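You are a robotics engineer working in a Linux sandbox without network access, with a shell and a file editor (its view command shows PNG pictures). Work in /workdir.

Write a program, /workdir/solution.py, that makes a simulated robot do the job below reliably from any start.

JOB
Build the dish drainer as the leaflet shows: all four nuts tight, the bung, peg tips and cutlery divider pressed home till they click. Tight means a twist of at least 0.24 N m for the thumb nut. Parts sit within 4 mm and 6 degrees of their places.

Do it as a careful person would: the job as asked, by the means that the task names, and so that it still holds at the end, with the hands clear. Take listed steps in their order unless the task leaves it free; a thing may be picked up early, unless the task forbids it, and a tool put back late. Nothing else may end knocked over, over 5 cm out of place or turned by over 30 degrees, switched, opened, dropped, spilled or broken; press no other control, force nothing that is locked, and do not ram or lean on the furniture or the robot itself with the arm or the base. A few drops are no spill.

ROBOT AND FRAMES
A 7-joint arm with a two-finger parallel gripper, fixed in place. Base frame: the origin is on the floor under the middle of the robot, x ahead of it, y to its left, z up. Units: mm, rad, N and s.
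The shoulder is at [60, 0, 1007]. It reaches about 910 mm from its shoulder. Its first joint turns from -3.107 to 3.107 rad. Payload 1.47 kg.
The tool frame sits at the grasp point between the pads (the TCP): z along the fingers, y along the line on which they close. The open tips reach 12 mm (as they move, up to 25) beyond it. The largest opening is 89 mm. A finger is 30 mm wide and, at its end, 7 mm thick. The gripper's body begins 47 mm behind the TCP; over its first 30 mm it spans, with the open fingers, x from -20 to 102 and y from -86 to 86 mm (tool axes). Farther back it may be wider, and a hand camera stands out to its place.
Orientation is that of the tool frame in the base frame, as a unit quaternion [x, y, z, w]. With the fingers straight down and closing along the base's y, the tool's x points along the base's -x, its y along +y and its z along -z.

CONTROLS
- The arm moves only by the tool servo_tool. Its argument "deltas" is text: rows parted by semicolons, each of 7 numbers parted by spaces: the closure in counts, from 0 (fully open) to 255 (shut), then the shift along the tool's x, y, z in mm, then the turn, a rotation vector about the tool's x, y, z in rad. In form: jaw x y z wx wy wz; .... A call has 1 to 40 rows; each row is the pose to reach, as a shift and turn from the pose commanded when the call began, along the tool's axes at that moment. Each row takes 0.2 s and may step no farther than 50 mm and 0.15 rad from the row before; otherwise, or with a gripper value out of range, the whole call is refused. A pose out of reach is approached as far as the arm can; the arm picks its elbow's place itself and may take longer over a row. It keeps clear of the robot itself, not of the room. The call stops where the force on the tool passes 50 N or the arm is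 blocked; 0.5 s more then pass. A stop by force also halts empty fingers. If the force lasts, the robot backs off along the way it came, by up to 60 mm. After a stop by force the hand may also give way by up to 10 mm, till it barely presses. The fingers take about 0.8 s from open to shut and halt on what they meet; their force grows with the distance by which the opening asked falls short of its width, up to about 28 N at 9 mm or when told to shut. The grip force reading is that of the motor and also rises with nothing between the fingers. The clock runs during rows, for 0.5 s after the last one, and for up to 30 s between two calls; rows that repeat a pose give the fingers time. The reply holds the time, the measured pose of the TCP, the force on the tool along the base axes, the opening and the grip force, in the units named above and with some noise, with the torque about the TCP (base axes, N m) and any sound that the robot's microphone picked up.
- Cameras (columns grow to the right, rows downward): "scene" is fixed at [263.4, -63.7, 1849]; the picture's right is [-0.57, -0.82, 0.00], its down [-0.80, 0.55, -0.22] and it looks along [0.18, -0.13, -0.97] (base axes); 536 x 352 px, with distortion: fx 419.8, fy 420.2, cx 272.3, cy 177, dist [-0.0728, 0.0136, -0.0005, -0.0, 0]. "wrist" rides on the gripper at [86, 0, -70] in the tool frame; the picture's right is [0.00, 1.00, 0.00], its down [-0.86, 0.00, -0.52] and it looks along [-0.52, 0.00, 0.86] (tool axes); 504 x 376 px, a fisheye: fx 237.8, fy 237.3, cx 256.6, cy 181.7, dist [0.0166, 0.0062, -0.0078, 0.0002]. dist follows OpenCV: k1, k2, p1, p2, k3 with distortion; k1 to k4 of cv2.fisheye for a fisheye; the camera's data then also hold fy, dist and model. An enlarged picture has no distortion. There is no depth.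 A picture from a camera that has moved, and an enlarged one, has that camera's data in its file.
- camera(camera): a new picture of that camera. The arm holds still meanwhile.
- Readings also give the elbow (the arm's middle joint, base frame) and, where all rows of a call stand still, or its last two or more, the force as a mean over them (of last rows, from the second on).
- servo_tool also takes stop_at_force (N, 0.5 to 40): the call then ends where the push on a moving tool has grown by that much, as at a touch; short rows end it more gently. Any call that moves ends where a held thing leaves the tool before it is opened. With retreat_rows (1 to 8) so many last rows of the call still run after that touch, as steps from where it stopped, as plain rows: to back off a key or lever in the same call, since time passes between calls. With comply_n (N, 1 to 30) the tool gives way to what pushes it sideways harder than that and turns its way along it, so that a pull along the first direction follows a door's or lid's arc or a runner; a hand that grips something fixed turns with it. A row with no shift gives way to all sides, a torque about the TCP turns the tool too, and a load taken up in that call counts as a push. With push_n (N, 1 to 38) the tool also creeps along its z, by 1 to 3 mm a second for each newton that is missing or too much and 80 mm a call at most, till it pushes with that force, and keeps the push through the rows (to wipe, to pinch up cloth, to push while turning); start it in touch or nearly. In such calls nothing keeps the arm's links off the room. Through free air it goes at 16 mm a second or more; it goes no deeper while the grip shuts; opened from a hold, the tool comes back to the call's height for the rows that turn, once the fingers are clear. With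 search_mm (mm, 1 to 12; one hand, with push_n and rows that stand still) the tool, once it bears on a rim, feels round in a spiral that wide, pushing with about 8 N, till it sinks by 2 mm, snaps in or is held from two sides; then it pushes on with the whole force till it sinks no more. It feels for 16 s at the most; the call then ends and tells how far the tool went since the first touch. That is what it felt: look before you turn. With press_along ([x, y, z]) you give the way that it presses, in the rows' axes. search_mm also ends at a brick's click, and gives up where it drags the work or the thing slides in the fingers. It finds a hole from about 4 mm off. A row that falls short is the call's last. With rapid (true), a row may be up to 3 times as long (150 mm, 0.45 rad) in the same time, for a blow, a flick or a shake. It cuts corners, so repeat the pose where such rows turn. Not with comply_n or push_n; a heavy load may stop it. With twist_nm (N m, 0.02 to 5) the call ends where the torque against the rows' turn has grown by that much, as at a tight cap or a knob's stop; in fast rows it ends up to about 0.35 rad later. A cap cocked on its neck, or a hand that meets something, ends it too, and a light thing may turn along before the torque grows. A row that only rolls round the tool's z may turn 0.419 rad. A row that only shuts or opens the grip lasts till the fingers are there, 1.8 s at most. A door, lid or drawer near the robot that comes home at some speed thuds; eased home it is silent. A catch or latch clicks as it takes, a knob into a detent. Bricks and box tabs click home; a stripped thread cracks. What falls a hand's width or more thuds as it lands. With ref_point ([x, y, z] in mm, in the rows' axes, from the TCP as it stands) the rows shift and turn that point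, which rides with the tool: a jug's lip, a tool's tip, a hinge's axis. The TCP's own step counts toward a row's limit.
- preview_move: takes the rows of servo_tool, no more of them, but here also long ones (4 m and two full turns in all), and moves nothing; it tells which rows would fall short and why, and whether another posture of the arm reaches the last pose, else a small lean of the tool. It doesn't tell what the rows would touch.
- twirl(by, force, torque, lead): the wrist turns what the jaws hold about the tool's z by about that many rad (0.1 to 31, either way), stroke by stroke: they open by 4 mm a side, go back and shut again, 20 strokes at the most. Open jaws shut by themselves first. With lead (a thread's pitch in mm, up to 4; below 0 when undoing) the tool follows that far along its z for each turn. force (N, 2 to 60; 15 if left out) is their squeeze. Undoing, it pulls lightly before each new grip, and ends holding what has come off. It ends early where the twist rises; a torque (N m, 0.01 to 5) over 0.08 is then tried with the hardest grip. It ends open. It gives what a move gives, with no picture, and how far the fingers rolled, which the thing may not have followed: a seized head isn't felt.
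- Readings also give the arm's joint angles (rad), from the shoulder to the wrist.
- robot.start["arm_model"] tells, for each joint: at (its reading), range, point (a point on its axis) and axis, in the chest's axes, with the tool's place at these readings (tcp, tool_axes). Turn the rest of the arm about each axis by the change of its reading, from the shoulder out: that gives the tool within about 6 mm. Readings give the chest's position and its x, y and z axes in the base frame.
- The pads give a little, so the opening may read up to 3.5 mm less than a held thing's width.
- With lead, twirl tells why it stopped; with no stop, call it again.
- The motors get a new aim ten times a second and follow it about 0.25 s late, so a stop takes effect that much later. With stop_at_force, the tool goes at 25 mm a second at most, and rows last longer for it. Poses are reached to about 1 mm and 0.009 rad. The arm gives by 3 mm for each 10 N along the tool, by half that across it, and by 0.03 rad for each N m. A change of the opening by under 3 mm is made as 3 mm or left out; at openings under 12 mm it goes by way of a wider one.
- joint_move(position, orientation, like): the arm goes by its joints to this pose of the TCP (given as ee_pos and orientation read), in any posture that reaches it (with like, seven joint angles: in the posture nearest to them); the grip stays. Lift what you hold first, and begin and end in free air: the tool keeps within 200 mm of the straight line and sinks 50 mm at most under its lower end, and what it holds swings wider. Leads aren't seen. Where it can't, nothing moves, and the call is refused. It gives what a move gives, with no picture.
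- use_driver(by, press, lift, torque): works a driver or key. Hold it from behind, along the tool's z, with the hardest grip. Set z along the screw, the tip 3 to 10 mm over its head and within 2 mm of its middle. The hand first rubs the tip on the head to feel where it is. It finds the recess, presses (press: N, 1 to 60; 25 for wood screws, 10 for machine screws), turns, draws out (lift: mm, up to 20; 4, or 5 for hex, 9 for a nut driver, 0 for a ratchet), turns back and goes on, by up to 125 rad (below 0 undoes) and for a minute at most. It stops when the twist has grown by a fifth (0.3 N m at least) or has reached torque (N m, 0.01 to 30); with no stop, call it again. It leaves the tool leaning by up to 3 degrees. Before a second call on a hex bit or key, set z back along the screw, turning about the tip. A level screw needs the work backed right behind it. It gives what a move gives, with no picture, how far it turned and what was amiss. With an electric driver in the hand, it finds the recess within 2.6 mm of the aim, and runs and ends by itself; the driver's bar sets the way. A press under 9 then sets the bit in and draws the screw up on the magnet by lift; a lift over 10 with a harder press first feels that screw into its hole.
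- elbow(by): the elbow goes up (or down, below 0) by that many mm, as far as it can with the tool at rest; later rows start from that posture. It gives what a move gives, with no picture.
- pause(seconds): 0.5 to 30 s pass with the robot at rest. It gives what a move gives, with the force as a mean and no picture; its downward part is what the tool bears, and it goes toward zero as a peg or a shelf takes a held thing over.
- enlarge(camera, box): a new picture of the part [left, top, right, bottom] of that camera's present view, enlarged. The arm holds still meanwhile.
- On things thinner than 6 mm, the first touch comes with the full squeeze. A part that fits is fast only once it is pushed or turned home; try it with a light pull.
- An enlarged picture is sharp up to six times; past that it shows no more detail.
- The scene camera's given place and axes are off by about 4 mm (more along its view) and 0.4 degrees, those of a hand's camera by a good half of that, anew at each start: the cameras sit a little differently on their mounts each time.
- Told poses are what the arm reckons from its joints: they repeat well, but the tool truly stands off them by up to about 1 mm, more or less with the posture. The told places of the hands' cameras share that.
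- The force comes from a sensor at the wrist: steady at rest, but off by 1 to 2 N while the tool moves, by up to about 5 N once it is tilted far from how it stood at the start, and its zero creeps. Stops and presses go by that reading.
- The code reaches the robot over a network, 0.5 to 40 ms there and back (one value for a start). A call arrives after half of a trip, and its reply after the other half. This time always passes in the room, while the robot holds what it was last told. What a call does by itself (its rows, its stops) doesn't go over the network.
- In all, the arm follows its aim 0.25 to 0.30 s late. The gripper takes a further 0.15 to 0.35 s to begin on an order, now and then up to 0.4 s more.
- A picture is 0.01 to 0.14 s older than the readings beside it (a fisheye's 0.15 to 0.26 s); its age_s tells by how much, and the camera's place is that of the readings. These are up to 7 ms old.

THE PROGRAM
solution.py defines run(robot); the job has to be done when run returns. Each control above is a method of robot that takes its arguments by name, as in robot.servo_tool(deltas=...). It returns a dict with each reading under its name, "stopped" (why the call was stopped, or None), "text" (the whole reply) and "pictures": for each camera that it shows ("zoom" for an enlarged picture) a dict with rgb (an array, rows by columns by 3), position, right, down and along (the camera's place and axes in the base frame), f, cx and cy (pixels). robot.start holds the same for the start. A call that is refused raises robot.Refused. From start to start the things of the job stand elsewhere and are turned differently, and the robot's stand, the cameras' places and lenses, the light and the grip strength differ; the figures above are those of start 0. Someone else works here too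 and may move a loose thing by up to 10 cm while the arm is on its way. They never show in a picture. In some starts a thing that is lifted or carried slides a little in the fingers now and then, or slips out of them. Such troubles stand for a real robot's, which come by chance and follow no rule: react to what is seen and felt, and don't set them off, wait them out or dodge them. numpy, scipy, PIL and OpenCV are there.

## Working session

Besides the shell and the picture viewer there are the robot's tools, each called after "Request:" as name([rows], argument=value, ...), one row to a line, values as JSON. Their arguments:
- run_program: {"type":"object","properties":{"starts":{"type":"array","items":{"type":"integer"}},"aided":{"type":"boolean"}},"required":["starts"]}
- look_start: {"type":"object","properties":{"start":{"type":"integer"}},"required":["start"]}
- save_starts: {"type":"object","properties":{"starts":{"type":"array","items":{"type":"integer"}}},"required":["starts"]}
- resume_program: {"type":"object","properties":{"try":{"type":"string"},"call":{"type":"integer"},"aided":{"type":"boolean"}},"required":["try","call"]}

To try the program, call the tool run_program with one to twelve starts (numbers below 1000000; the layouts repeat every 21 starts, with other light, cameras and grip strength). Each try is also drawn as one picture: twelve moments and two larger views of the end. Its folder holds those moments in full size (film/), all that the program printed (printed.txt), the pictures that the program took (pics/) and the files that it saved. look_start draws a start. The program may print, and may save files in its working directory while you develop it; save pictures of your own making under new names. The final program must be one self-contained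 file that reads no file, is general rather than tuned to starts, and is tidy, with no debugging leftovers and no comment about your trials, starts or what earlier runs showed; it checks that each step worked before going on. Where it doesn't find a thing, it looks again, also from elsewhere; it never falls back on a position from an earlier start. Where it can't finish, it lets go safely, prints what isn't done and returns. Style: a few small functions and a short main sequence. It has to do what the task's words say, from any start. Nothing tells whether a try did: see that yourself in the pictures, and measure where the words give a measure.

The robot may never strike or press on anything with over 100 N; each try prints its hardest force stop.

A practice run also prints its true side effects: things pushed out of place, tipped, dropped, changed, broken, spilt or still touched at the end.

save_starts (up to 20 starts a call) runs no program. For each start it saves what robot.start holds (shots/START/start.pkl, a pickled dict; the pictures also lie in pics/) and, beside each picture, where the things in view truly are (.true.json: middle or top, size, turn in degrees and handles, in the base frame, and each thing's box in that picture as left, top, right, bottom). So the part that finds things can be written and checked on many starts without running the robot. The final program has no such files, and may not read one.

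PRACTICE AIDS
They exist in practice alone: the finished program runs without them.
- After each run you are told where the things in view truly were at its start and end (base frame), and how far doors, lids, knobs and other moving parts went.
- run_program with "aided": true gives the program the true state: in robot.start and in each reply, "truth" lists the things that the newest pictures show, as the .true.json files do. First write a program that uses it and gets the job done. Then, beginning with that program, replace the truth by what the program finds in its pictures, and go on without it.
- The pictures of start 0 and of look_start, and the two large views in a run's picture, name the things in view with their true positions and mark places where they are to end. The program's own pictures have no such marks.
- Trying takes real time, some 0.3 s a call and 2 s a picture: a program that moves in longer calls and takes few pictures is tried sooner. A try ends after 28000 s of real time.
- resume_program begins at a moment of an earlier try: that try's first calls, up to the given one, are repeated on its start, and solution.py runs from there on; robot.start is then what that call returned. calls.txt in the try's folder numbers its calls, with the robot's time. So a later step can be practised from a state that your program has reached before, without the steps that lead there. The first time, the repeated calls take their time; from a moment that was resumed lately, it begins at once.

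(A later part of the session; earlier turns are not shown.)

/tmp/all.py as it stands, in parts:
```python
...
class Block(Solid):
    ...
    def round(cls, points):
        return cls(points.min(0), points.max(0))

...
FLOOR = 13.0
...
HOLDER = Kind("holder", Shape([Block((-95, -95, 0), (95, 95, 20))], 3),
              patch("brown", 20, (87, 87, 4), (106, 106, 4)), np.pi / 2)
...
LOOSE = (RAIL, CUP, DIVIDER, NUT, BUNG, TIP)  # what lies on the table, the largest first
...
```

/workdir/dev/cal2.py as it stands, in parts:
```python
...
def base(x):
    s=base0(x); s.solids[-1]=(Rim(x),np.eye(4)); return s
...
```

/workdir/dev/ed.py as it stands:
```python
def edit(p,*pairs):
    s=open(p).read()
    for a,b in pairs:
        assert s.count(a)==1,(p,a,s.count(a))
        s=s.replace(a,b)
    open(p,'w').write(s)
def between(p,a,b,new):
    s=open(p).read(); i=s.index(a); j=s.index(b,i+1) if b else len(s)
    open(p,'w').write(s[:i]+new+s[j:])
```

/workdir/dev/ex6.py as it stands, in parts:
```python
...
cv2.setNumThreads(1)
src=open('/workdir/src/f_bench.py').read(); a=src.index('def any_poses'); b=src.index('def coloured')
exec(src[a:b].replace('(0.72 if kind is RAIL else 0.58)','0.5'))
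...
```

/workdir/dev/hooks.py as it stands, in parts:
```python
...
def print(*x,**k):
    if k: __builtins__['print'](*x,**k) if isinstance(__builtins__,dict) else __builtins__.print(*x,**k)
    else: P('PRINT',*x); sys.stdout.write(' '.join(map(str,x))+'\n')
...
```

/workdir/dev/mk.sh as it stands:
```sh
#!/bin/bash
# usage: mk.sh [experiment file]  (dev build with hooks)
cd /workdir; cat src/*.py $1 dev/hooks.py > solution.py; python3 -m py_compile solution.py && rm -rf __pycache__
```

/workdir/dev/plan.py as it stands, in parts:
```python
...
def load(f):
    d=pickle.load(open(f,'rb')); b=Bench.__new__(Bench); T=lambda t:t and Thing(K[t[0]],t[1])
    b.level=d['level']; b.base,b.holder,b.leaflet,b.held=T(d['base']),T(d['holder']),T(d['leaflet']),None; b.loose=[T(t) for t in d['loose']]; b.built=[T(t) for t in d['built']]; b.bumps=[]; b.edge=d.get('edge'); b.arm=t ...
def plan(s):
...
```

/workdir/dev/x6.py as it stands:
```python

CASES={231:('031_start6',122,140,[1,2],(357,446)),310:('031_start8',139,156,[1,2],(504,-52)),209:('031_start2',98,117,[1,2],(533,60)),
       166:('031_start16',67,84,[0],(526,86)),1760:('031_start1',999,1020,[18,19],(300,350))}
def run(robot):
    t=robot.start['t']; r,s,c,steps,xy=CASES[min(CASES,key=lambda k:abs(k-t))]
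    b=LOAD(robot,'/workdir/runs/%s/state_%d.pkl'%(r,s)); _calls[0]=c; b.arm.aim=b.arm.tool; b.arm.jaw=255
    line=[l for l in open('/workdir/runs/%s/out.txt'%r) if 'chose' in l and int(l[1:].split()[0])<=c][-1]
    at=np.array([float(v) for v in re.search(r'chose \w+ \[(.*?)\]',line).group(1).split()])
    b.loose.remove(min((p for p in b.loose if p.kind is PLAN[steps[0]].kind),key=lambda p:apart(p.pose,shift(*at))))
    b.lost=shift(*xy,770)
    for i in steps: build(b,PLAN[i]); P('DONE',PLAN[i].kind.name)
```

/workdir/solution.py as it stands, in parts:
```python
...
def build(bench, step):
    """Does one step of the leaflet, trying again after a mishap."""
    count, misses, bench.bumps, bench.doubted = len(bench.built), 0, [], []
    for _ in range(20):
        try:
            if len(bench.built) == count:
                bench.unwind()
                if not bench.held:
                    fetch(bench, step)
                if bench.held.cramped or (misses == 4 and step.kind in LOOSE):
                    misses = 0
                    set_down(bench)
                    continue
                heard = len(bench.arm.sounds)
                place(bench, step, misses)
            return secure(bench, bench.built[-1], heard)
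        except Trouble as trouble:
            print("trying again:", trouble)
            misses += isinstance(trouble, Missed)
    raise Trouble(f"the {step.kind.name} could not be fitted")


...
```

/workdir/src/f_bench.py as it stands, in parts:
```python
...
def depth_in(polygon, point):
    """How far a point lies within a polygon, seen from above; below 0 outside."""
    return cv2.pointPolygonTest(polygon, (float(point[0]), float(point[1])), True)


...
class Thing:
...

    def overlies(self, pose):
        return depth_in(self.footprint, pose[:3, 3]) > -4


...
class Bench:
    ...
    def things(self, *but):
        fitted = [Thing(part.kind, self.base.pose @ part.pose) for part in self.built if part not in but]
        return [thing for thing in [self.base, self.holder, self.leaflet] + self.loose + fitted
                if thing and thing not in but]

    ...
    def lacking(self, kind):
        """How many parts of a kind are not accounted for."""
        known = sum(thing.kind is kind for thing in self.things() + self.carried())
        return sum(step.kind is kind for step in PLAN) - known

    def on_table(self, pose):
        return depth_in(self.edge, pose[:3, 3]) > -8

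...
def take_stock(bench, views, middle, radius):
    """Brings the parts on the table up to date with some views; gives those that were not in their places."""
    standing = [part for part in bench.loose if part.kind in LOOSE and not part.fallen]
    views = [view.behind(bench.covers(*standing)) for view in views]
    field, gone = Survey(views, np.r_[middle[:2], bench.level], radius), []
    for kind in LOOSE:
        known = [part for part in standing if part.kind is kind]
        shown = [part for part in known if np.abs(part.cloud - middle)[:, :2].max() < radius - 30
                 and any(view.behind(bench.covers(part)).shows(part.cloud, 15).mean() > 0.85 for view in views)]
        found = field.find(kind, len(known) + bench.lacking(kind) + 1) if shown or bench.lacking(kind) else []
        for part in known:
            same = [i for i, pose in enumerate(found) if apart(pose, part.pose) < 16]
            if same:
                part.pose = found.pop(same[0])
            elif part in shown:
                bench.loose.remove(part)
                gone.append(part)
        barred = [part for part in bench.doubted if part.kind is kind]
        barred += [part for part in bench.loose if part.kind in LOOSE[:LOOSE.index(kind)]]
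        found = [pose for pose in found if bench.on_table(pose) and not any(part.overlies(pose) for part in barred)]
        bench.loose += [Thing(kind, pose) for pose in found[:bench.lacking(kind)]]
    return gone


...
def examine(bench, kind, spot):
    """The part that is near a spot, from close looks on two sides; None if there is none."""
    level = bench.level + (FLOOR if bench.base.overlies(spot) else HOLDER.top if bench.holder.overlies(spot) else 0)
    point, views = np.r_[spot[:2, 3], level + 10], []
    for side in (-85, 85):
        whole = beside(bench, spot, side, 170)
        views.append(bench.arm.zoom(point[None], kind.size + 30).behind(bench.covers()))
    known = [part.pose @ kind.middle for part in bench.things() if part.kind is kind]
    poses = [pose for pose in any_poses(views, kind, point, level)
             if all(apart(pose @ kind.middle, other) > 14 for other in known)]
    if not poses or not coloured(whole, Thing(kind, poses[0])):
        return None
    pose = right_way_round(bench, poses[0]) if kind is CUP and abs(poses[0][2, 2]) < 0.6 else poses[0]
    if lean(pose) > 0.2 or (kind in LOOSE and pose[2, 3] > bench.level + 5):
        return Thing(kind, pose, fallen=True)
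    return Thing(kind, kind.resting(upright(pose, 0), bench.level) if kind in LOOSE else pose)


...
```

View /tmp/t.jpg

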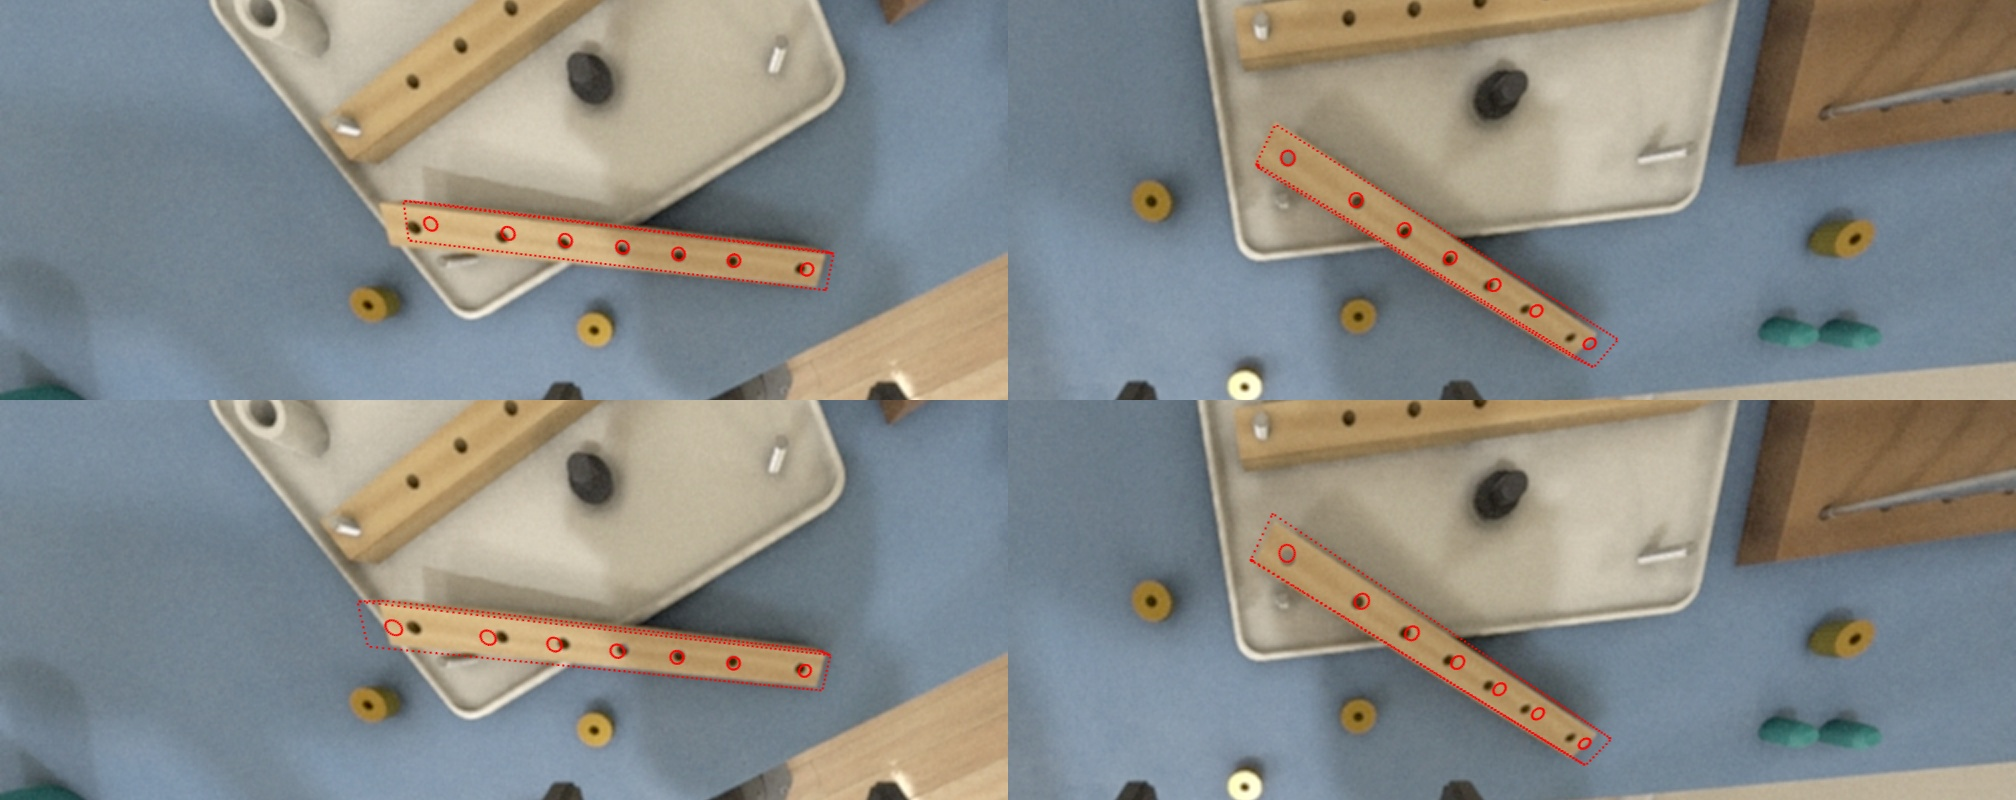

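```bash
cd /workdir; python3 - <<'E'
exec(open('dev/ed.py').read())
edit('src/f_bench.py',("""    def overlies(self, pose):
        return depth_in(self.footprint, pose[:3, 3]) > -4
""","""    def overlies(self, pose, depth=-4):
        return depth_in(self.footprint, pose[:3, 3]) > depth

    def overlaps(self, other):
        footprint = self.footprint
        return any(depth_in(footprint, point) > 4 for point in other.cloud)
"""),
("""        barred = [part for part in bench.doubted if part.kind is kind]
        barred += [part for part in bench.loose if part.kind in LOOSE[:LOOSE.index(kind)]]
        found = [pose for pose in found if bench.on_table(pose) and not any(part.overlies(pose) for part in barred)]
        bench.loose += [Thing(kind, pose) for pose in found[:bench.lacking(kind)]]
""","""        for part in [Thing(kind, pose) for pose in found if bench.on_table(pose)]:
            others = bench.things(bench.leaflet) + [other for other in bench.doubted if other.kind is kind]
            if bench.lacking(kind) and not any(other.overlaps(part) for other in others):
                bench.loose.append(part)
"""),
("""    level = bench.level + (FLOOR if bench.base.overlies(spot) else HOLDER.top if bench.holder.overlies(spot) else 0)
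""","""    floors = (bench.base, FLOOR), (bench.holder, HOLDER.top)
    level = bench.level + max(height * fixture.overlies(spot, kind.size / 2) for fixture, height in floors)
"""))
E
cd dev; cat > gaps.py <<'E'
exec(open('/workdir/dev/plan.py').read().split("def plan")[0])
import collections
m=[]
for r in sorted(glob.glob('/workdir/runs/0[23]*_start*')):
    f=sorted(glob.glob(r+'/state_*.pkl'),key=lambda n:int(n.split('_')[-1][:-4]))
    if not f or int(f[0].split('_')[-1][:-4])>70: continue
    try: b=load(f[0])
    except Exception as e: continue
    best=(-99,)
    for p in b.loose:
        if p.kind in LOOSE:
            for o in b.things(p,b.leaflet):
                fp=o.footprint; best=max(best,(round(max(depth_in(fp,q) for q in p.cloud),1),p.kind.name,o.kind.name))
    m.append(best+(r[14:],))
print(len(m)); print(sorted(m,reverse=True)[:14])
E
python3 gaps.py
```

```text
69
[(25.5, 'bung', 'cup', '020_start10'), (-13.9, 'rail', 'rail', '030_start8'), (-13.9, 'rail', 'rail', '020_start8'), (-14.0, 'rail', 'rail', '031_start8'), (-14.4, 'rail', 'rail', '027_start50'), (-15.6, 'rail', 'base', '020_start14'), (-17.4, 'rail', 'base', '030_start10'), (-17.6, 'rail', 'base', '031_start10'), (-18.4, 'rail', 'base', '022_start10'), (-19.9, 'rail', 'base', '028_start56'), (-20.0, 'rail', 'base', '027_start56'), (-20.4, 'rail', 'base', '020_start7'), (-20.6, 'rail', 'base', '022_start7'), (-20.8, 'rail', 'base', '027_start52')]
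```

```bash
cd /workdir; sed -i 's/    for i in steps: build(b,PLAN\[i\]); P(.DONE.,PLAN\[i\].kind.name)/    for i in steps:\n        try: build(b,PLAN[i]); P("DONE",PLAN[i].kind.name)\n        except Trouble as t: return P("FAILED",t)/' dev/x6.py; dev/mk.sh dev/x6.py; sed -i 's/range(20)/range(9)/' solution.py; grep -n "range(9)" solution.py
```

```text
1963:    for _ in range(9):
```

Request:
resume_program(try="031_start6", call=140)

```text
start 6: the program ran to its end; ended at 342 s after 67 calls; force stops 0; side effects: none; picture: runs/040_start6/film.png
truly, at the start (base frame, mm): dish drainer base middle [537.0, 259.0, 761.0], turned -44.0 degrees; bamboo rail middle [450.0, 519.0, 749.0], turned -129.0 degrees; bamboo rail middle [313.0, 483.0, 749.0], turned 50.0 degrees; plate hoop middle [681.0, 90.0, 795.0], turned -43.0 degrees; plate hoop middle [707.0, 65.0, 795.0], turned -43.0 degrees; plate hoop middle [733.0, 41.0, 795.0], turned -43.0 degrees; plate hoop middle [756.0, 19.0, 795.0], turned -43.0 degrees; plate hoop middle [786.0, -9.0, 795.0], turned -43.0 degrees; glass peg middle [757.0, 156.0, 801.0], turned -43.0 degrees; glass peg middle [800.0, 115.0, 801.0], turned -43.0 degrees; glass peg middle [844.0, 74.0, 801.0], turned -43.0 degrees; cutlery cup middle [158.0, 619.0, 790.0], turned 95.0 degrees; drain bung middle [401.0, 130.0, 753.0], turned -14.0 degrees; thumb nut middle [340.0, 355.0, 748.0], turned -57.0 degrees; thumb nut middle [269.0, 223.0, 748.0], turned -62.0 degrees; thumb nut middle [629.0, -38.0, 748.0], turned 162.0 degrees
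truly, at the end (base frame, mm): dish drainer base middle [537.0, 259.0, 761.0], turned -44.0 degrees; bamboo rail middle [482.0, 203.0, 762.0], turned 136.0 degrees; bamboo rail middle [544.0, 267.0, 762.0], turned -44.0 degrees; plate hoop middle [681.0, 90.0, 795.0], turned -43.0 degrees; plate hoop middle [707.0, 65.0, 795.0], turned -43.0 degrees; plate hoop middle [733.0, 41.0, 795.0], turned -43.0 degrees; plate hoop middle [756.0, 19.0, 795.0], turned -43.0 degrees; plate hoop middle [786.0, -9.0, 795.0], turned -43.0 degrees; glass peg middle [757.0, 156.0, 801.0], turned -43.0 degrees; glass peg middle [800.0, 115.0, 801.0], turned -43.0 degrees; glass peg middle [844.0, 74.0, 801.0], turned -43.0 degrees; cutlery cup middle [158.0, 619.0, 790.0], turned 95.0 degrees; drain bung middle [526.0, 222.0, 767.0], turned -7.0 degrees; thumb nut middle [340.0, 355.0, 748.0], turned -57.0 degrees; thumb nut middle [269.0, 223.0, 748.0], turned -62.0 degrees; thumb nut middle [629.0, -38.0, 748.0], turned 162.0 degrees
```

Request:
resume_program(try="031_start2", call=117)

```text
start 2: the program ran to its end; ended at 311 s after 66 calls; force stops 0; side effects: none; picture: runs/041_start2/film.png
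truly, at the start (base frame, mm): dish drainer base middle [530.0, -153.0, 761.0], turned -86.0 degrees; bamboo rail middle [523.0, 65.0, 749.0], turned 179.0 degrees; bamboo rail middle [529.0, 131.0, 749.0], turned 3.0 degrees; plate hoop middle [482.0, -430.0, 795.0], turned -84.0 degrees; plate hoop middle [486.0, -466.0, 795.0], turned -84.0 degrees; plate hoop middle [490.0, -502.0, 795.0], turned -84.0 degrees; plate hoop middle [493.0, -533.0, 795.0], turned -84.0 degrees; plate hoop middle [497.0, -574.0, 795.0], turned -84.0 degrees; glass peg middle [583.0, -430.0, 801.0], turned -84.0 degrees; glass peg middle [589.0, -489.0, 801.0], turned -84.0 degrees; glass peg middle [595.0, -549.0, 801.0], turned -84.0 degrees; cutlery cup middle [505.0, 305.0, 790.0], turned -157.0 degrees; drain bung middle [373.0, -148.0, 753.0], turned -84.0 degrees; thumb nut middle [314.0, 155.0, 748.0], turned -136.0 degrees; thumb nut middle [365.0, -434.0, 748.0], turned -35.0 degrees; thumb nut middle [359.0, -265.0, 748.0], turned 164.0 degrees
truly, at the end (base frame, mm): dish drainer base middle [530.0, -153.0, 761.0], turned -86.0 degrees; bamboo rail middle [453.0, -158.0, 762.0], turned 94.0 degrees; bamboo rail middle [543.0, -153.0, 762.0], turned -86.0 degrees; plate hoop middle [482.0, -430.0, 795.0], turned -84.0 degrees; plate hoop middle [486.0, -466.0, 795.0], turned -84.0 degrees; plate hoop middle [490.0, -502.0, 795.0], turned -84.0 degrees; plate hoop middle [493.0, -533.0, 795.0], turned -84.0 degrees; plate hoop middle [497.0, -574.0, 795.0], turned -84.0 degrees; glass peg middle [583.0, -430.0, 801.0], turned -84.0 degrees; glass peg middle [589.0, -489.0, 801.0], turned -84.0 degrees; glass peg middle [595.0, -549.0, 801.0], turned -84.0 degrees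; cutlery cup middle [505.0, 305.0, 790.0], turned -157.0 degrees; drain bung middle [499.0, -173.0, 767.0], turned -117.0 degrees; thumb nut middle [314.0, 155.0, 748.0], turned -136.0 degrees; thumb nut middle [365.0, -434.0, 748.0], turned -35.0 degrees; thumb nut middle [359.0, -265.0, 748.0], turned 164.0 degrees
```

```bash
cd /workdir; rm -rf /tmp/src_042; cp -r src /tmp/src_042; dev/mk.sh; grep -c "range(20)" solution.py; df -h /workdir | tail -1
```

```text
1
/dev/vda        252G   35G   47G  43% /
```

Request:
run_program(starts=[63,64,65,66,67,68,69,70,71,72,73,74])

```text
start 63: the program ran to its end; ended at 1180 s after 778 calls; force stops 0; side effects: none; picture: runs/042_start63/film.png
truly, at the start (base frame, mm): dish drainer base middle [542.0, -187.0, 761.0], turned -86.0 degrees; bamboo rail middle [521.0, 47.0, 749.0], turned 11.0 degrees; bamboo rail middle [595.0, 145.0, 749.0], turned 177.0 degrees; plate hoop middle [490.0, -449.0, 795.0], turned -91.0 degrees; plate hoop middle [490.0, -485.0, 795.0], turned -91.0 degrees; plate hoop middle [489.0, -521.0, 795.0], turned -91.0 degrees; plate hoop middle [489.0, -553.0, 795.0], turned -91.0 degrees; plate hoop middle [488.0, -593.0, 795.0], turned -91.0 degrees; glass peg middle [590.0, -461.0, 801.0], turned -91.0 degrees; glass peg middle [589.0, -521.0, 801.0], turned -91.0 degrees; glass peg middle [588.0, -581.0, 801.0], turned -91.0 degrees; cutlery cup middle [586.0, 233.0, 790.0], turned -13.0 degrees; drain bung middle [273.0, -30.0, 753.0], turned 136.0 degrees; thumb nut middle [339.0, -70.0, 748.0], turned -116.0 degrees; thumb nut middle [329.0, -369.0, 748.0], turned -27.0 degrees; thumb nut middle [328.0, -174.0, 748.0], turned -103.0 degrees
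truly, at the end (base frame, mm): dish drainer base middle [540.0, -187.0, 761.0], turned -86.0 degrees; bamboo rail middle [552.0, -187.0, 762.0], turned -86.0 degrees; bamboo rail middle [462.0, -192.0, 762.0], turned -86.0 degrees; plate hoop middle [505.0, -155.0, 804.0], turned -86.0 degrees; plate hoop middle [502.0, -117.0, 804.0], turned -86.0 degrees; plate hoop middle [507.0, -189.0, 804.0], turned -86.0 degrees; plate hoop middle [510.0, -224.0, 804.0], turned 94.0 degrees; plate hoop middle [512.0, -261.0, 804.0], turned 94.0 degrees; glass peg middle [607.0, -65.0, 810.0], turned -41.0 degrees; glass peg middle [612.0, -136.0, 810.0], turned -102.0 degrees; glass peg middle [617.0, -208.0, 810.0], turned -101.0 degrees; cutlery cup middle [622.0, -287.0, 803.0], turned -83.0 degrees; drain bung middle [509.0, -207.0, 767.0], turned 125.0 degrees; thumb nut middle [455.0, -72.0, 779.0], turned -121.0 degrees; thumb nut middle [470.0, -312.0, 779.0], turned -59.0 degrees; thumb nut middle [545.0, -66.0, 779.0], turned -90.0 degrees
trying again: the hoop did not go in

start 64: the program ran to its end; ended at 1142 s after 746 calls; force stops 0; side effects: none; picture: runs/042_start64/film.png
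truly, at the start (base frame, mm): dish drainer base middle [427.0, 306.0, 761.0], turned -52.0 degrees; bamboo rail middle [324.0, 508.0, 749.0], turned 40.0 degrees; bamboo rail middle [270.0, 563.0, 749.0], turned 36.0 degrees; plate hoop middle [600.0, 113.0, 795.0], turned -50.0 degrees; plate hoop middle [623.0, 85.0, 795.0], turned -50.0 degrees; plate hoop middle [647.0, 58.0, 795.0], turned -50.0 degrees; plate hoop middle [667.0, 34.0, 795.0], turned -50.0 degrees; plate hoop middle [693.0, 3.0, 795.0], turned -50.0 degrees; glass peg middle [683.0, 170.0, 801.0], turned -50.0 degrees; glass peg middle [721.0, 124.0, 801.0], turned -50.0 degrees; glass peg middle [760.0, 79.0, 801.0], turned -50.0 degrees; cutlery cup middle [256.0, 673.0, 790.0], turned 19.0 degrees; drain bung middle [432.0, 63.0, 753.0], turned 75.0 degrees; thumb nut middle [168.0, 429.0, 748.0], turned -139.0 degrees; thumb nut middle [78.0, 457.0, 748.0], turned 83.0 degrees; thumb nut middle [516.0, -21.0, 748.0], turned 11.0 degrees
truly, at the end (base frame, mm): dish drainer base middle [426.0, 305.0, 761.0], turned -52.0 degrees; bamboo rail middle [436.0, 312.0, 762.0], turned 128.0 degrees; bamboo rail middle [365.0, 257.0, 762.0], turned 128.0 degrees; plate hoop middle [402.0, 283.0, 804.0], turned -52.0 degrees; plate hoop middle [379.0, 313.0, 804.0], turned -52.0 degrees; plate hoop middle [445.0, 228.0, 804.0], turned -52.0 degrees; plate hoop middle [423.0, 257.0, 804.0], turned -52.0 degrees; plate hoop middle [356.0, 341.0, 804.0], turned -52.0 degrees; glass peg middle [413.0, 444.0, 810.0], turned 23.0 degrees; glass peg middle [457.0, 387.0, 810.0], turned 53.0 degrees; glass peg middle [502.0, 331.0, 810.0], turned -22.0 degrees; cutlery cup middle [550.0, 267.0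, 803.0], turned -79.0 degrees; drain bung middle [411.0, 271.0, 767.0], turned 127.0 degrees; thumb nut middle [362.0, 407.0, 779.0], turned -168.0 degrees; thumb nut middle [291.0, 352.0, 779.0], turned 40.0 degrees; thumb nut middle [509.0, 218.0, 779.0], turned 42.0 degrees

start 65: the program ran to its end; ended at 1190 s after 745 calls; force stops 0; side effects: none; picture: runs/042_start65/film.png
truly, at the start (base frame, mm): dish drainer base middle [530.0, -153.0, 761.0], turned -86.0 degrees; bamboo rail middle [523.0, 65.0, 749.0], turned 179.0 degrees; bamboo rail middle [529.0, 131.0, 749.0], turned 3.0 degrees; plate hoop middle [482.0, -431.0, 795.0], turned -84.0 degrees; plate hoop middle [486.0, -466.0, 795.0], turned -84.0 degrees; plate hoop middle [490.0, -502.0, 795.0], turned -84.0 degrees; plate hoop middle [493.0, -533.0, 795.0], turned -84.0 degrees; plate hoop middle [497.0, -574.0, 795.0], turned -84.0 degrees; glass peg middle [583.0, -430.0, 801.0], turned -84.0 degrees; glass peg middle [589.0, -489.0, 801.0], turned -84.0 degrees; glass peg middle [595.0, -549.0, 801.0], turned -84.0 degrees; cutlery cup middle [505.0, 305.0, 790.0], turned -157.0 degrees; drain bung middle [373.0, -148.0, 753.0], turned -84.0 degrees; thumb nut middle [314.0, 155.0, 748.0], turned -136.0 degrees; thumb nut middle [365.0, -434.0, 748.0], turned -35.0 degrees; thumb nut middle [359.0, -265.0, 748.0], turned 164.0 degrees
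truly, at the end (base frame, mm): dish drainer base middle [529.0, -154.0, 761.0], turned -86.0 degrees; bamboo rail middle [542.0, -153.0, 762.0], turned 94.0 degrees; bamboo rail middle [452.0, -160.0, 762.0], turned -86.0 degrees; plate hoop middle [495.0, -122.0, 804.0], turned -86.0 degrees; plate hoop middle [492.0, -86.0, 804.0], turned -86.0 degrees; plate hoop middle [497.0, -156.0, 804.0], turned -86.0 degrees; plate hoop middle [499.0, -192.0, 804.0], turned -86.0 degrees; plate hoop middle [502.0, -228.0, 804.0], turned 94.0 degrees; glass peg middle [595.0, -31.0, 810.0], turned -26.0 degrees; glass peg middle [600.0, -103.0, 810.0], turned -86.0 degrees; glass peg middle [605.0, -175.0, 810.0], turned -101.0 degrees; cutlery cup middle [610.0, -255.0, 803.0], turned 131.0 degrees; drain bung middle [498.0, -174.0, 767.0], turned -94.0 degrees; thumb nut middle [443.0, -40.0, 779.0], turned 177.0 degrees; thumb nut middle [550.0, -273.0, 779.0], turned 113.0 degrees; thumb nut middle [533.0, -33.0, 779.0], turned -155.0 degrees
trying again: the tip is not as it was

start 66: the program ran to its end; ended at 1149 s after 746 calls; force stops 0; side effects: none; picture: runs/042_start66/film.png
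truly, at the start (base frame, mm): dish drainer base middle [506.0, 443.0, 761.0], turned -48.0 degrees; bamboo rail middle [330.0, 550.0, 749.0], turned 45.0 degrees; bamboo rail middle [273.0, 573.0, 749.0], turned 43.0 degrees; plate hoop middle [658.0, 183.0, 795.0], turned -37.0 degrees; plate hoop middle [687.0, 161.0, 795.0], turned -37.0 degrees; plate hoop middle [715.0, 139.0, 795.0], turned -37.0 degrees; plate hoop middle [740.0, 120.0, 795.0], turned -37.0 degrees; plate hoop middle [773.0, 96.0, 795.0], turned -37.0 degrees; glass peg middle [726.0, 256.0, 801.0], turned -37.0 degrees; glass peg middle [774.0, 220.0, 801.0], turned -37.0 degrees; glass peg middle [822.0, 184.0, 801.0], turned -37.0 degrees; cutlery cup middle [74.0, 697.0, 790.0], turned 0.0 degrees; drain bung middle [633.0, 38.0, 753.0], turned -166.0 degrees; thumb nut middle [424.0, 267.0, 748.0], turned -132.0 degrees; thumb nut middle [278.0, 382.0, 748.0], turned 55.0 degrees; thumb nut middle [344.0, 386.0, 748.0], turned 173.0 degrees
truly, at the end (base frame, mm): dish drainer base middle [506.0, 442.0, 761.0], turned -48.0 degrees; bamboo rail middle [448.0, 390.0, 762.0], turned 132.0 degrees; bamboo rail middle [515.0, 451.0, 762.0], turned -48.0 degrees; plate hoop middle [457.0, 447.0, 804.0], turned -48.0 degrees; plate hoop middle [434.0, 472.0, 804.0], turned -48.0 degrees; plate hoop middle [481.0, 420.0, 804.0], turned -47.0 degrees; plate hoop middle [506.0, 394.0, 804.0], turned -47.0 degrees; plate hoop middle [529.0, 369.0, 804.0], turned 132.0 degrees; glass peg middle [482.0, 580.0, 810.0], turned 12.0 degrees; glass peg middle [530.0, 527.0, 810.0], turned 27.0 degrees; glass peg middle [579.0, 473.0, 810.0], turned 12.0 degrees; cutlery cup middle [632.0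, 414.0, 803.0], turned -92.0 degrees; drain bung middle [494.0, 407.0, 767.0], turned -94.0 degrees; thumb nut middle [595.0, 361.0, 779.0], turned -127.0 degrees; thumb nut middle [434.0, 539.0, 779.0], turned 47.0 degrees; thumb nut middle [368.0, 479.0, 779.0], turned -180.0 degrees
trying again: the hoop did not go in

start 67: the program ran to its end; ended at 1157 s after 724 calls; force stops 0; side effects: none; picture: runs/042_start67/film.png
truly, at the start (base frame, mm): dish drainer base middle [417.0, 325.0, 761.0], turned -45.0 degrees; bamboo rail middle [307.0, 674.0, 749.0], turned 39.0 degrees; bamboo rail middle [233.0, 434.0, 749.0], turned 42.0 degrees; plate hoop middle [605.0, 106.0, 795.0], turned -47.0 degrees; plate hoop middle [629.0, 80.0, 795.0], turned -47.0 degrees; plate hoop middle [654.0, 53.0, 795.0], turned -47.0 degrees; plate hoop middle [675.0, 30.0, 795.0], turned -47.0 degrees; plate hoop middle [703.0, 0.0, 795.0], turned -47.0 degrees; glass peg middle [685.0, 167.0, 801.0], turned -47.0 degrees; glass peg middle [725.0, 123.0, 801.0], turned -47.0 degrees; glass peg middle [766.0, 79.0, 801.0], turned -47.0 degrees; cutlery cup middle [57.0, 452.0, 790.0], turned -100.0 degrees; drain bung middle [487.0, 9.0, 753.0], turned 157.0 degrees; thumb nut middle [392.0, 99.0, 748.0], turned -83.0 degrees; thumb nut middle [194.0, 472.0, 748.0], turned -46.0 degrees; thumb nut middle [477.0, 99.0, 748.0], turned -50.0 degrees
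truly, at the end (base frame, mm): dish drainer base middle [417.0, 325.0, 761.0], turned -45.0 degrees; bamboo rail middle [361.0, 270.0, 762.0], turned -45.0 degrees; bamboo rail middle [426.0, 333.0, 762.0], turned 135.0 degrees; plate hoop middle [395.0, 300.0, 804.0], turned -46.0 degrees; plate hoop middle [368.0, 327.0, 804.0], turned -45.0 degrees; plate hoop middle [444.0, 250.0, 804.0], turned -46.0 degrees; plate hoop middle [419.0, 276.0, 804.0], turned -45.0 degrees; plate hoop middle [344.0, 353.0, 804.0], turned -45.0 degrees; glass peg middle [437.0, 410.0, 810.0], turned 30.0 degrees; glass peg middle [387.0, 461.0, 810.0], turned 30.0 degrees; glass peg middle [488.0, 358.0, 810.0], turned -16.0 degrees; cutlery cup middle [543.0, 302.0, 803.0], turned 168.0 degrees; drain bung middle [406.0, 289.0, 767.0], turned -143.0 degrees; thumb nut middle [510.0, 248.0, 779.0], turned -72.0 degrees; thumb nut middle [341.0, 419.0, 779.0], turned -67.0 degrees; thumb nut middle [445.0, 184.0, 779.0], turned -57.0 degrees
trying again: the rail did not go in
trying again: the hoop has moved in the fingers
trying again: the tip is not as it was

start 68: the program ran to its end; ended at 1123 s after 717 calls; force stops 0; side effects: none; picture: runs/042_start68/film.png
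truly, at the start (base frame, mm): dish drainer base middle [534.0, 296.0, 761.0], turned -52.0 degrees; bamboo rail middle [308.0, 372.0, 749.0], turned 52.0 degrees; bamboo rail middle [269.0, 431.0, 749.0], turned 46.0 degrees; plate hoop middle [618.0, 64.0, 795.0], turned -49.0 degrees; plate hoop middle [642.0, 37.0, 795.0], turned -49.0 degrees; plate hoop middle [665.0, 9.0, 795.0], turned -49.0 degrees; plate hoop middle [686.0, -14.0, 795.0], turned -49.0 degrees; plate hoop middle [712.0, -45.0, 795.0], turned -49.0 degrees; glass peg middle [700.0, 122.0, 801.0], turned -49.0 degrees; glass peg middle [739.0, 76.0, 801.0], turned -49.0 degrees; glass peg middle [779.0, 31.0, 801.0], turned -49.0 degrees; cutlery cup middle [327.0, 584.0, 790.0], turned -145.0 degrees; drain bung middle [463.0, 73.0, 753.0], turned -95.0 degrees; thumb nut middle [176.0, 435.0, 748.0], turned -132.0 degrees; thumb nut middle [393.0, 163.0, 748.0], turned -83.0 degrees; thumb nut middle [574.0, -64.0, 748.0], turned -113.0 degrees
truly, at the end (base frame, mm): dish drainer base middle [533.0, 296.0, 761.0], turned -52.0 degrees; bamboo rail middle [542.0, 303.0, 762.0], turned -52.0 degrees; bamboo rail middle [472.0, 249.0, 762.0], turned -52.0 degrees; plate hoop middle [507.0, 276.0, 804.0], turned -52.0 degrees; plate hoop middle [485.0, 304.0, 804.0], turned -52.0 degrees; plate hoop middle [551.0, 219.0, 804.0], turned -52.0 degrees; plate hoop middle [529.0, 248.0, 804.0], turned -52.0 degrees; plate hoop middle [463.0, 333.0, 804.0], turned -52.0 degrees; glass peg middle [564.0, 379.0, 810.0], turned 22.0 degrees; glass peg middle [520.0, 435.0, 810.0], turned 8.0 degrees; glass peg middle [608.0, 322.0, 810.0], turned -52.0 degrees; cutlery cup middle [657.0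, 259.0, 803.0], turned 133.0 degrees; drain bung middle [518.0, 262.0, 767.0], turned -87.0 degrees; thumb nut middle [546.0, 153.0, 779.0], turned 156.0 degrees; thumb nut middle [469.0, 398.0, 779.0], turned -82.0 degrees; thumb nut middle [616.0, 209.0, 779.0], turned 38.0 degrees
trying again: the nut is not as it was

start 69: the program ran to its end; ended at 1141 s after 736 calls; force stops 0; side effects: none; picture: runs/042_start69/film.png
truly, at the start (base frame, mm): dish drainer base middle [537.0, 259.0, 761.0], turned -44.0 degrees; bamboo rail middle [450.0, 519.0, 749.0], turned -129.0 degrees; bamboo rail middle [313.0, 483.0, 749.0], turned 50.0 degrees; plate hoop middle [681.0, 90.0, 795.0], turned -43.0 degrees; plate hoop middle [707.0, 65.0, 795.0], turned -43.0 degrees; plate hoop middle [733.0, 41.0, 795.0], turned -43.0 degrees; plate hoop middle [756.0, 19.0, 795.0], turned -43.0 degrees; plate hoop middle [786.0, -9.0, 795.0], turned -43.0 degrees; glass peg middle [757.0, 156.0, 801.0], turned -43.0 degrees; glass peg middle [800.0, 115.0, 801.0], turned -43.0 degrees; glass peg middle [844.0, 74.0, 801.0], turned -43.0 degrees; cutlery cup middle [158.0, 619.0, 790.0], turned 95.0 degrees; drain bung middle [401.0, 130.0, 753.0], turned -14.0 degrees; thumb nut middle [340.0, 355.0, 748.0], turned -57.0 degrees; thumb nut middle [269.0, 223.0, 748.0], turned -62.0 degrees; thumb nut middle [629.0, -38.0, 748.0], turned 162.0 degrees
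truly, at the end (base frame, mm): dish drainer base middle [536.0, 257.0, 761.0], turned -44.0 degrees; bamboo rail middle [481.0, 202.0, 762.0], turned 136.0 degrees; bamboo rail middle [545.0, 266.0, 762.0], turned -44.0 degrees; plate hoop middle [487.0, 259.0, 804.0], turned -44.0 degrees; plate hoop middle [462.0, 284.0, 804.0], turned -44.0 degrees; plate hoop middle [514.0, 234.0, 804.0], turned -44.0 degrees; plate hoop middle [538.0, 210.0, 804.0], turned 136.0 degrees; plate hoop middle [564.0, 185.0, 804.0], turned 136.0 degrees; glass peg middle [504.0, 393.0, 810.0], turned 2.0 degrees; glass peg middle [555.0, 344.0, 810.0], turned 1.0 degrees; glass peg middle [607.0, 293.0, 810.0], turned 16.0 degrees; cutlery cup middle [664.0, 237.0, 803.0], turned 20.0 degrees; drain bung middle [526.0, 221.0, 767.0], turned 3.0 degrees; thumb nut middle [458.0, 350.0, 779.0], turned -64.0 degrees; thumb nut middle [396.0, 285.0, 779.0], turned -67.0 degrees; thumb nut middle [568.0, 118.0, 779.0], turned -84.0 degrees
trying again: the nut did not go in

start 70: the program ran to its end; ended at 1153 s after 767 calls; force stops 0; side effects: none; picture: runs/042_start70/film.png
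truly, at the start (base frame, mm): dish drainer base middle [414.0, 364.0, 761.0], turned -42.0 degrees; bamboo rail middle [262.0, 492.0, 749.0], turned 42.0 degrees; bamboo rail middle [217.0, 519.0, 749.0], turned 43.0 degrees; plate hoop middle [649.0, 217.0, 795.0], turned -47.0 degrees; plate hoop middle [674.0, 191.0, 795.0], turned -47.0 degrees; plate hoop middle [699.0, 165.0, 795.0], turned -47.0 degrees; plate hoop middle [721.0, 142.0, 795.0], turned -47.0 degrees; plate hoop middle [749.0, 113.0, 795.0], turned -47.0 degrees; glass peg middle [729.0, 279.0, 801.0], turned -47.0 degrees; glass peg middle [770.0, 235.0, 801.0], turned -47.0 degrees; glass peg middle [811.0, 192.0, 801.0], turned -47.0 degrees; cutlery cup middle [179.0, 670.0, 790.0], turned 63.0 degrees; drain bung middle [609.0, 270.0, 753.0], turned 49.0 degrees; thumb nut middle [213.0, 267.0, 748.0], turned 35.0 degrees; thumb nut middle [430.0, 113.0, 748.0], turned 34.0 degrees; thumb nut middle [257.0, 229.0, 748.0], turned 137.0 degrees
truly, at the end (base frame, mm): dish drainer base middle [413.0, 362.0, 761.0], turned -42.0 degrees; bamboo rail middle [360.0, 304.0, 762.0], turned -42.0 degrees; bamboo rail middle [421.0, 372.0, 762.0], turned -42.0 degrees; plate hoop middle [362.0, 364.0, 804.0], turned -42.0 degrees; plate hoop middle [337.0, 386.0, 804.0], turned -42.0 degrees; plate hoop middle [392.0, 337.0, 804.0], turned -42.0 degrees; plate hoop middle [444.0, 290.0, 804.0], turned -42.0 degrees; plate hoop middle [419.0, 313.0, 804.0], turned -42.0 degrees; glass peg middle [375.0, 497.0, 810.0], turned 3.0 degrees; glass peg middle [429.0, 448.0, 810.0], turned 18.0 degrees; glass peg middle [482.0, 400.0, 810.0], turned 3.0 degrees; cutlery cup middle [541.0, 347.0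, 803.0], turned -9.0 degrees; drain bung middle [405.0, 326.0, 767.0], turned -38.0 degrees; thumb nut middle [272.0, 385.0, 779.0], turned 32.0 degrees; thumb nut middle [510.0, 291.0, 779.0], turned 46.0 degrees; thumb nut middle [332.0, 451.0, 779.0], turned 148.0 degrees
trying again: the rail did not go in
trying again: the rail did not go in
trying again: the hoop has moved in the fingers
trying again: the hoop did not go in
trying again: the hoop did not go in
trying again: the hoop did not go in
trying again: the hoop did not go in

start 71: the program ran to its end; ended at 1148 s after 730 calls; force stops 0; side effects: none; picture: runs/042_start71/film.png
truly, at the start (base frame, mm): dish drainer base middle [459.0, -183.0, 761.0], turned -89.0 degrees; bamboo rail middle [422.0, 5.0, 749.0], turned 0.0 degrees; bamboo rail middle [531.0, 55.0, 749.0], turned -175.0 degrees; plate hoop middle [416.0, -448.0, 795.0], turned -92.0 degrees; plate hoop middle [414.0, -484.0, 795.0], turned -92.0 degrees; plate hoop middle [413.0, -520.0, 795.0], turned -92.0 degrees; plate hoop middle [411.0, -551.0, 795.0], turned -92.0 degrees; plate hoop middle [410.0, -592.0, 795.0], turned -92.0 degrees; glass peg middle [515.0, -462.0, 801.0], turned -92.0 degrees; glass peg middle [513.0, -522.0, 801.0], turned -92.0 degrees; glass peg middle [510.0, -582.0, 801.0], turned -92.0 degrees; cutlery cup middle [473.0, 187.0, 790.0], turned 100.0 degrees; drain bung middle [239.0, -481.0, 753.0], turned -88.0 degrees; thumb nut middle [259.0, -314.0, 748.0], turned -94.0 degrees; thumb nut middle [294.0, 73.0, 748.0], turned 115.0 degrees; thumb nut middle [237.0, -234.0, 748.0], turned 104.0 degrees
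truly, at the end (base frame, mm): dish drainer base middle [458.0, -183.0, 761.0], turned -89.0 degrees; bamboo rail middle [380.0, -184.0, 762.0], turned -89.0 degrees; bamboo rail middle [471.0, -183.0, 762.0], turned 91.0 degrees; plate hoop middle [425.0, -147.0, 804.0], turned -89.0 degrees; plate hoop middle [425.0, -111.0, 804.0], turned -90.0 degrees; plate hoop middle [426.0, -256.0, 804.0], turned -89.0 degrees; plate hoop middle [426.0, -219.0, 804.0], turned -89.0 degrees; plate hoop middle [426.0, -184.0, 804.0], turned -89.0 degrees; glass peg middle [532.0, -63.0, 810.0], turned -45.0 degrees; glass peg middle [533.0, -136.0, 810.0], turned -74.0 degrees; glass peg middle [533.0, -208.0, 810.0], turned -89.0 degrees; cutlery cup middle [536.0, -288.0, 803.0], turned 12.0 degrees; drain bung middle [426.0, -201.0, 767.0], turned -42.0 degrees; thumb nut middle [472.0, -303.0, 779.0], turned -70.0 degrees; thumb nut middle [379.0, -64.0, 779.0], turned 79.0 degrees; thumb nut middle [469.0, -63.0, 779.0], turned 144.0 degrees
trying again: the rail is not as it was

start 72: the program ran to its end; ended at 1101 s after 712 calls; force stops 0; side effects: none; picture: runs/042_start72/film.png
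truly, at the start (base frame, mm): dish drainer base middle [527.0, 320.0, 761.0], turned -49.0 degrees; bamboo rail middle [383.0, 463.0, 749.0], turned 47.0 degrees; bamboo rail middle [277.0, 471.0, 749.0], turned 38.0 degrees; plate hoop middle [623.0, 65.0, 795.0], turned -37.0 degrees; plate hoop middle [652.0, 43.0, 795.0], turned -37.0 degrees; plate hoop middle [680.0, 22.0, 795.0], turned -37.0 degrees; plate hoop middle [705.0, 3.0, 795.0], turned -37.0 degrees; plate hoop middle [738.0, -22.0, 795.0], turned -37.0 degrees; glass peg middle [691.0, 139.0, 801.0], turned -37.0 degrees; glass peg middle [739.0, 103.0, 801.0], turned -37.0 degrees; glass peg middle [787.0, 67.0, 801.0], turned -37.0 degrees; cutlery cup middle [191.0, 528.0, 790.0], turned 0.0 degrees; drain bung middle [609.0, -81.0, 753.0], turned 54.0 degrees; thumb nut middle [291.0, 281.0, 748.0], turned 80.0 degrees; thumb nut middle [459.0, 147.0, 748.0], turned -115.0 degrees; thumb nut middle [509.0, 82.0, 748.0], turned 56.0 degrees
truly, at the end (base frame, mm): dish drainer base middle [527.0, 319.0, 761.0], turned -49.0 degrees; bamboo rail middle [535.0, 327.0, 762.0], turned -49.0 degrees; bamboo rail middle [468.0, 268.0, 762.0], turned -49.0 degrees; plate hoop middle [502.0, 297.0, 804.0], turned -49.0 degrees; plate hoop middle [478.0, 324.0, 804.0], turned -48.0 degrees; plate hoop middle [549.0, 243.0, 804.0], turned -49.0 degrees; plate hoop middle [524.0, 271.0, 804.0], turned -49.0 degrees; plate hoop middle [452.0, 354.0, 804.0], turned -49.0 degrees; glass peg middle [505.0, 457.0, 810.0], turned 12.0 degrees; glass peg middle [553.0, 403.0, 810.0], turned -33.0 degrees; glass peg middle [600.0, 348.0, 810.0], turned -49.0 degrees; cutlery cup middle [653.0, 288.0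, 803.0], turned -92.0 degrees; drain bung middle [514.0, 284.0, 767.0], turned -160.0 degrees; thumb nut middle [457.0, 417.0, 779.0], turned 113.0 degrees; thumb nut middle [547.0, 177.0, 779.0], turned -125.0 degrees; thumb nut middle [615.0, 237.0, 779.0], turned 15.0 degrees
trying again: the rail did not go in

start 73: the program ran to its end; ended at 2255 s after 1204 calls; force stops 2, the hardest at 66 N; side effects: none; picture: runs/042_start73/film.png
truly, at the start (base frame, mm): dish drainer base middle [463.0, -190.0, 761.0], turned -87.0 degrees; bamboo rail middle [481.0, 3.0, 749.0], turned -1.0 degrees; bamboo rail middle [477.0, 107.0, 749.0], turned -6.0 degrees; plate hoop middle [393.0, -461.0, 795.0], turned -87.0 degrees; plate hoop middle [394.0, -497.0, 795.0], turned -87.0 degrees; plate hoop middle [396.0, -533.0, 795.0], turned -87.0 degrees; plate hoop middle [398.0, -564.0, 795.0], turned -87.0 degrees; plate hoop middle [400.0, -605.0, 795.0], turned -87.0 degrees; glass peg middle [493.0, -466.0, 801.0], turned -87.0 degrees; glass peg middle [496.0, -526.0, 801.0], turned -87.0 degrees; glass peg middle [499.0, -585.0, 801.0], turned -87.0 degrees; cutlery cup middle [423.0, 203.0, 790.0], turned -143.0 degrees; drain bung middle [397.0, -665.0, 753.0], turned -26.0 degrees; thumb nut middle [281.0, -165.0, 748.0], turned -163.0 degrees; thumb nut middle [300.0, -386.0, 748.0], turned -49.0 degrees; thumb nut middle [280.0, -60.0, 748.0], turned 33.0 degrees
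truly, at the end (base frame, mm): dish drainer base middle [552.0, -399.0, 761.0], turned 0.0 degrees; bamboo rail middle [552.0, -387.0, 762.0], turned 0.0 degrees; bamboo rail middle [552.0, -477.0, 762.0], turned 0.0 degrees; plate hoop middle [519.0, -432.0, 804.0], turned 0.0 degrees; plate hoop middle [477.0, -432.0, 804.0], turned 0.0 degrees; plate hoop middle [555.0, -432.0, 804.0], turned 0.0 degrees; plate hoop middle [624.0, -431.0, 804.0], turned 0.0 degrees; plate hoop middle [588.0, -431.0, 804.0], turned 0.0 degrees; glass peg middle [506.0, -323.0, 810.0], turned 8.0 degrees; glass peg middle [432.0, -322.0, 811.0], turned 45.0 degrees; glass peg middle [578.0, -324.0, 810.0], turned 13.0 degrees; cutlery cup middle [480.0, -355.0, 809.0], turned 137.0 degrees; drain bung middle [570.0, -432.0, 767.0], turned 123.0 degrees; thumb nut middle [672.0, -477.0, 779.0], turned -96.0 degrees; thumb nut middle [672.0, -387.0, 779.0], turned 36.0 degrees; thumb nut middle [432.0, -477.0, 779.0], turned 118.0 degrees
trying again: the fingers missed the tip
trying again: the arm did not get to its goal
trying again: the arm did not get to its goal
trying again: the cup slipped out of the fingers
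trying again: no cup is to be seen
trying again: no cup is to be seen
trying again: no cup is to be seen
trying again: no cup is to be seen
trying again: the fingers met something on their way to the cup
trying again: the fingers met something on their way to the cup
trying again: the cup is not as it was
trying again: no cup is to be seen
trying again: the fingers met something on their way to the cup
trying again: the fingers met something on their way to the cup
trying again: the fingers met something on their way to the cup
trying again: the fingers met something on their way to the cup
trying again: the cup is out of reach or hemmed in
trying again: the fingers met something on their way to the cup
trying again: the fingers met something on their way to the cup
trying again: the fingers met something on their way to the cup
trying again: the fingers met something on their way to the cup
stopped: the cup could not be fitted; not done: cup, divider

start 74: the program ran to its end; ended at 1108 s after 701 calls; force stops 0; side effects: none; picture: runs/042_start74/film.png
truly, at the start (base frame, mm): dish drainer base middle [499.0, -117.0, 761.0], turned -90.0 degrees; bamboo rail middle [544.0, 107.0, 749.0], turned -178.0 degrees; bamboo rail middle [311.0, 274.0, 749.0], turned 92.0 degrees; plate hoop middle [451.0, -423.0, 795.0], turned -96.0 degrees; plate hoop middle [447.0, -459.0, 795.0], turned -96.0 degrees; plate hoop middle [444.0, -495.0, 795.0], turned -96.0 degrees; plate hoop middle [441.0, -526.0, 795.0], turned -96.0 degrees; plate hoop middle [437.0, -567.0, 795.0], turned -96.0 degrees; glass peg middle [549.0, -443.0, 801.0], turned -96.0 degrees; glass peg middle [544.0, -502.0, 801.0], turned -96.0 degrees; glass peg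 middle [538.0, -562.0, 801.0], turned -96.0 degrees; cutlery cup middle [416.0, 211.0, 790.0], turned -5.0 degrees; drain bung middle [329.0, -185.0, 753.0], turned 169.0 degrees; thumb nut middle [303.0, -45.0, 748.0], turned 43.0 degrees; thumb nut middle [314.0, -367.0, 748.0], turned 133.0 degrees; thumb nut middle [414.0, -313.0, 748.0], turned -122.0 degrees
truly, at the end (base frame, mm): dish drainer base middle [498.0, -117.0, 761.0], turned -90.0 degrees; bamboo rail middle [510.0, -117.0, 762.0], turned 90.0 degrees; bamboo rail middle [419.0, -117.0, 762.0], turned -90.0 degrees; plate hoop middle [465.0, -117.0, 804.0], turned -90.0 degrees; plate hoop middle [465.0, -79.0, 804.0], turned -90.0 degrees; plate hoop middle [465.0, -189.0, 804.0], turned -90.0 degrees; plate hoop middle [465.0, -153.0, 804.0], turned -90.0 degrees; plate hoop middle [464.0, -45.0, 804.0], turned -90.0 degrees; glass peg middle [572.0, 1.0, 810.0], turned -29.0 degrees; glass peg middle [572.0, -70.0, 810.0], turned -75.0 degrees; glass peg middle [572.0, -142.0, 810.0], turned -104.0 degrees; cutlery cup middle [572.0, -221.0, 803.0], turned -80.0 degrees; drain bung middle [465.0, -135.0, 767.0], turned -176.0 degrees; thumb nut middle [509.0, 3.0, 779.0], turned 52.0 degrees; thumb nut middle [420.0, -237.0, 779.0], turned 169.0 degrees; thumb nut middle [510.0, -237.0, 779.0], turned 159.0 degrees
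trying again: the rail did not go in
```

```bash
cd /workdir; grep -nE "STATE|PRINT|passed 50|blocked" runs/042_start73/out.txt | cut -c1-170 | sed -n '14,32p'
```

```text
625:[526 806] STATE step 13 peg
658:[551 845] STATE step 14 peg
692:[577 883] STATE step 15 tip
727:[605 926] STATE step 16 tip
762:[633 966] STATE step 17 tip
778:[646 986] PRINT trying again: the fingers missed the tip
813:[674 1025] STATE step 18 cup
849:[705 1090] PRINT trying again: the arm did not get to its goal
857:[711 1104] PRINT trying again: the arm did not get to its goal
865:[717 1118] PRINT trying again: the cup slipped out of the fingers
1358:[764 1230] PRINT trying again: no cup is to be seen
1858:[823 1382] PRINT trying again: no cup is to be seen
2354:[875 1534] PRINT trying again: no cup is to be seen
2858:[937 1695] PRINT trying again: no cup is to be seen
3274:[998 1855] PRINT trying again: the fingers met something on their way to the cup
3287:[1008 1864] PRINT trying again: the fingers met something on their way to the cup
3297:[1015 1871] PRINT trying again: the cup is not as it was
3790:[1062 1985] PRINT trying again: no cup is to be seen
4103:[1107 2114] PRINT trying again: the fingers met something on their way to the cup
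```

View /workdir/runs/042_start73/film.png

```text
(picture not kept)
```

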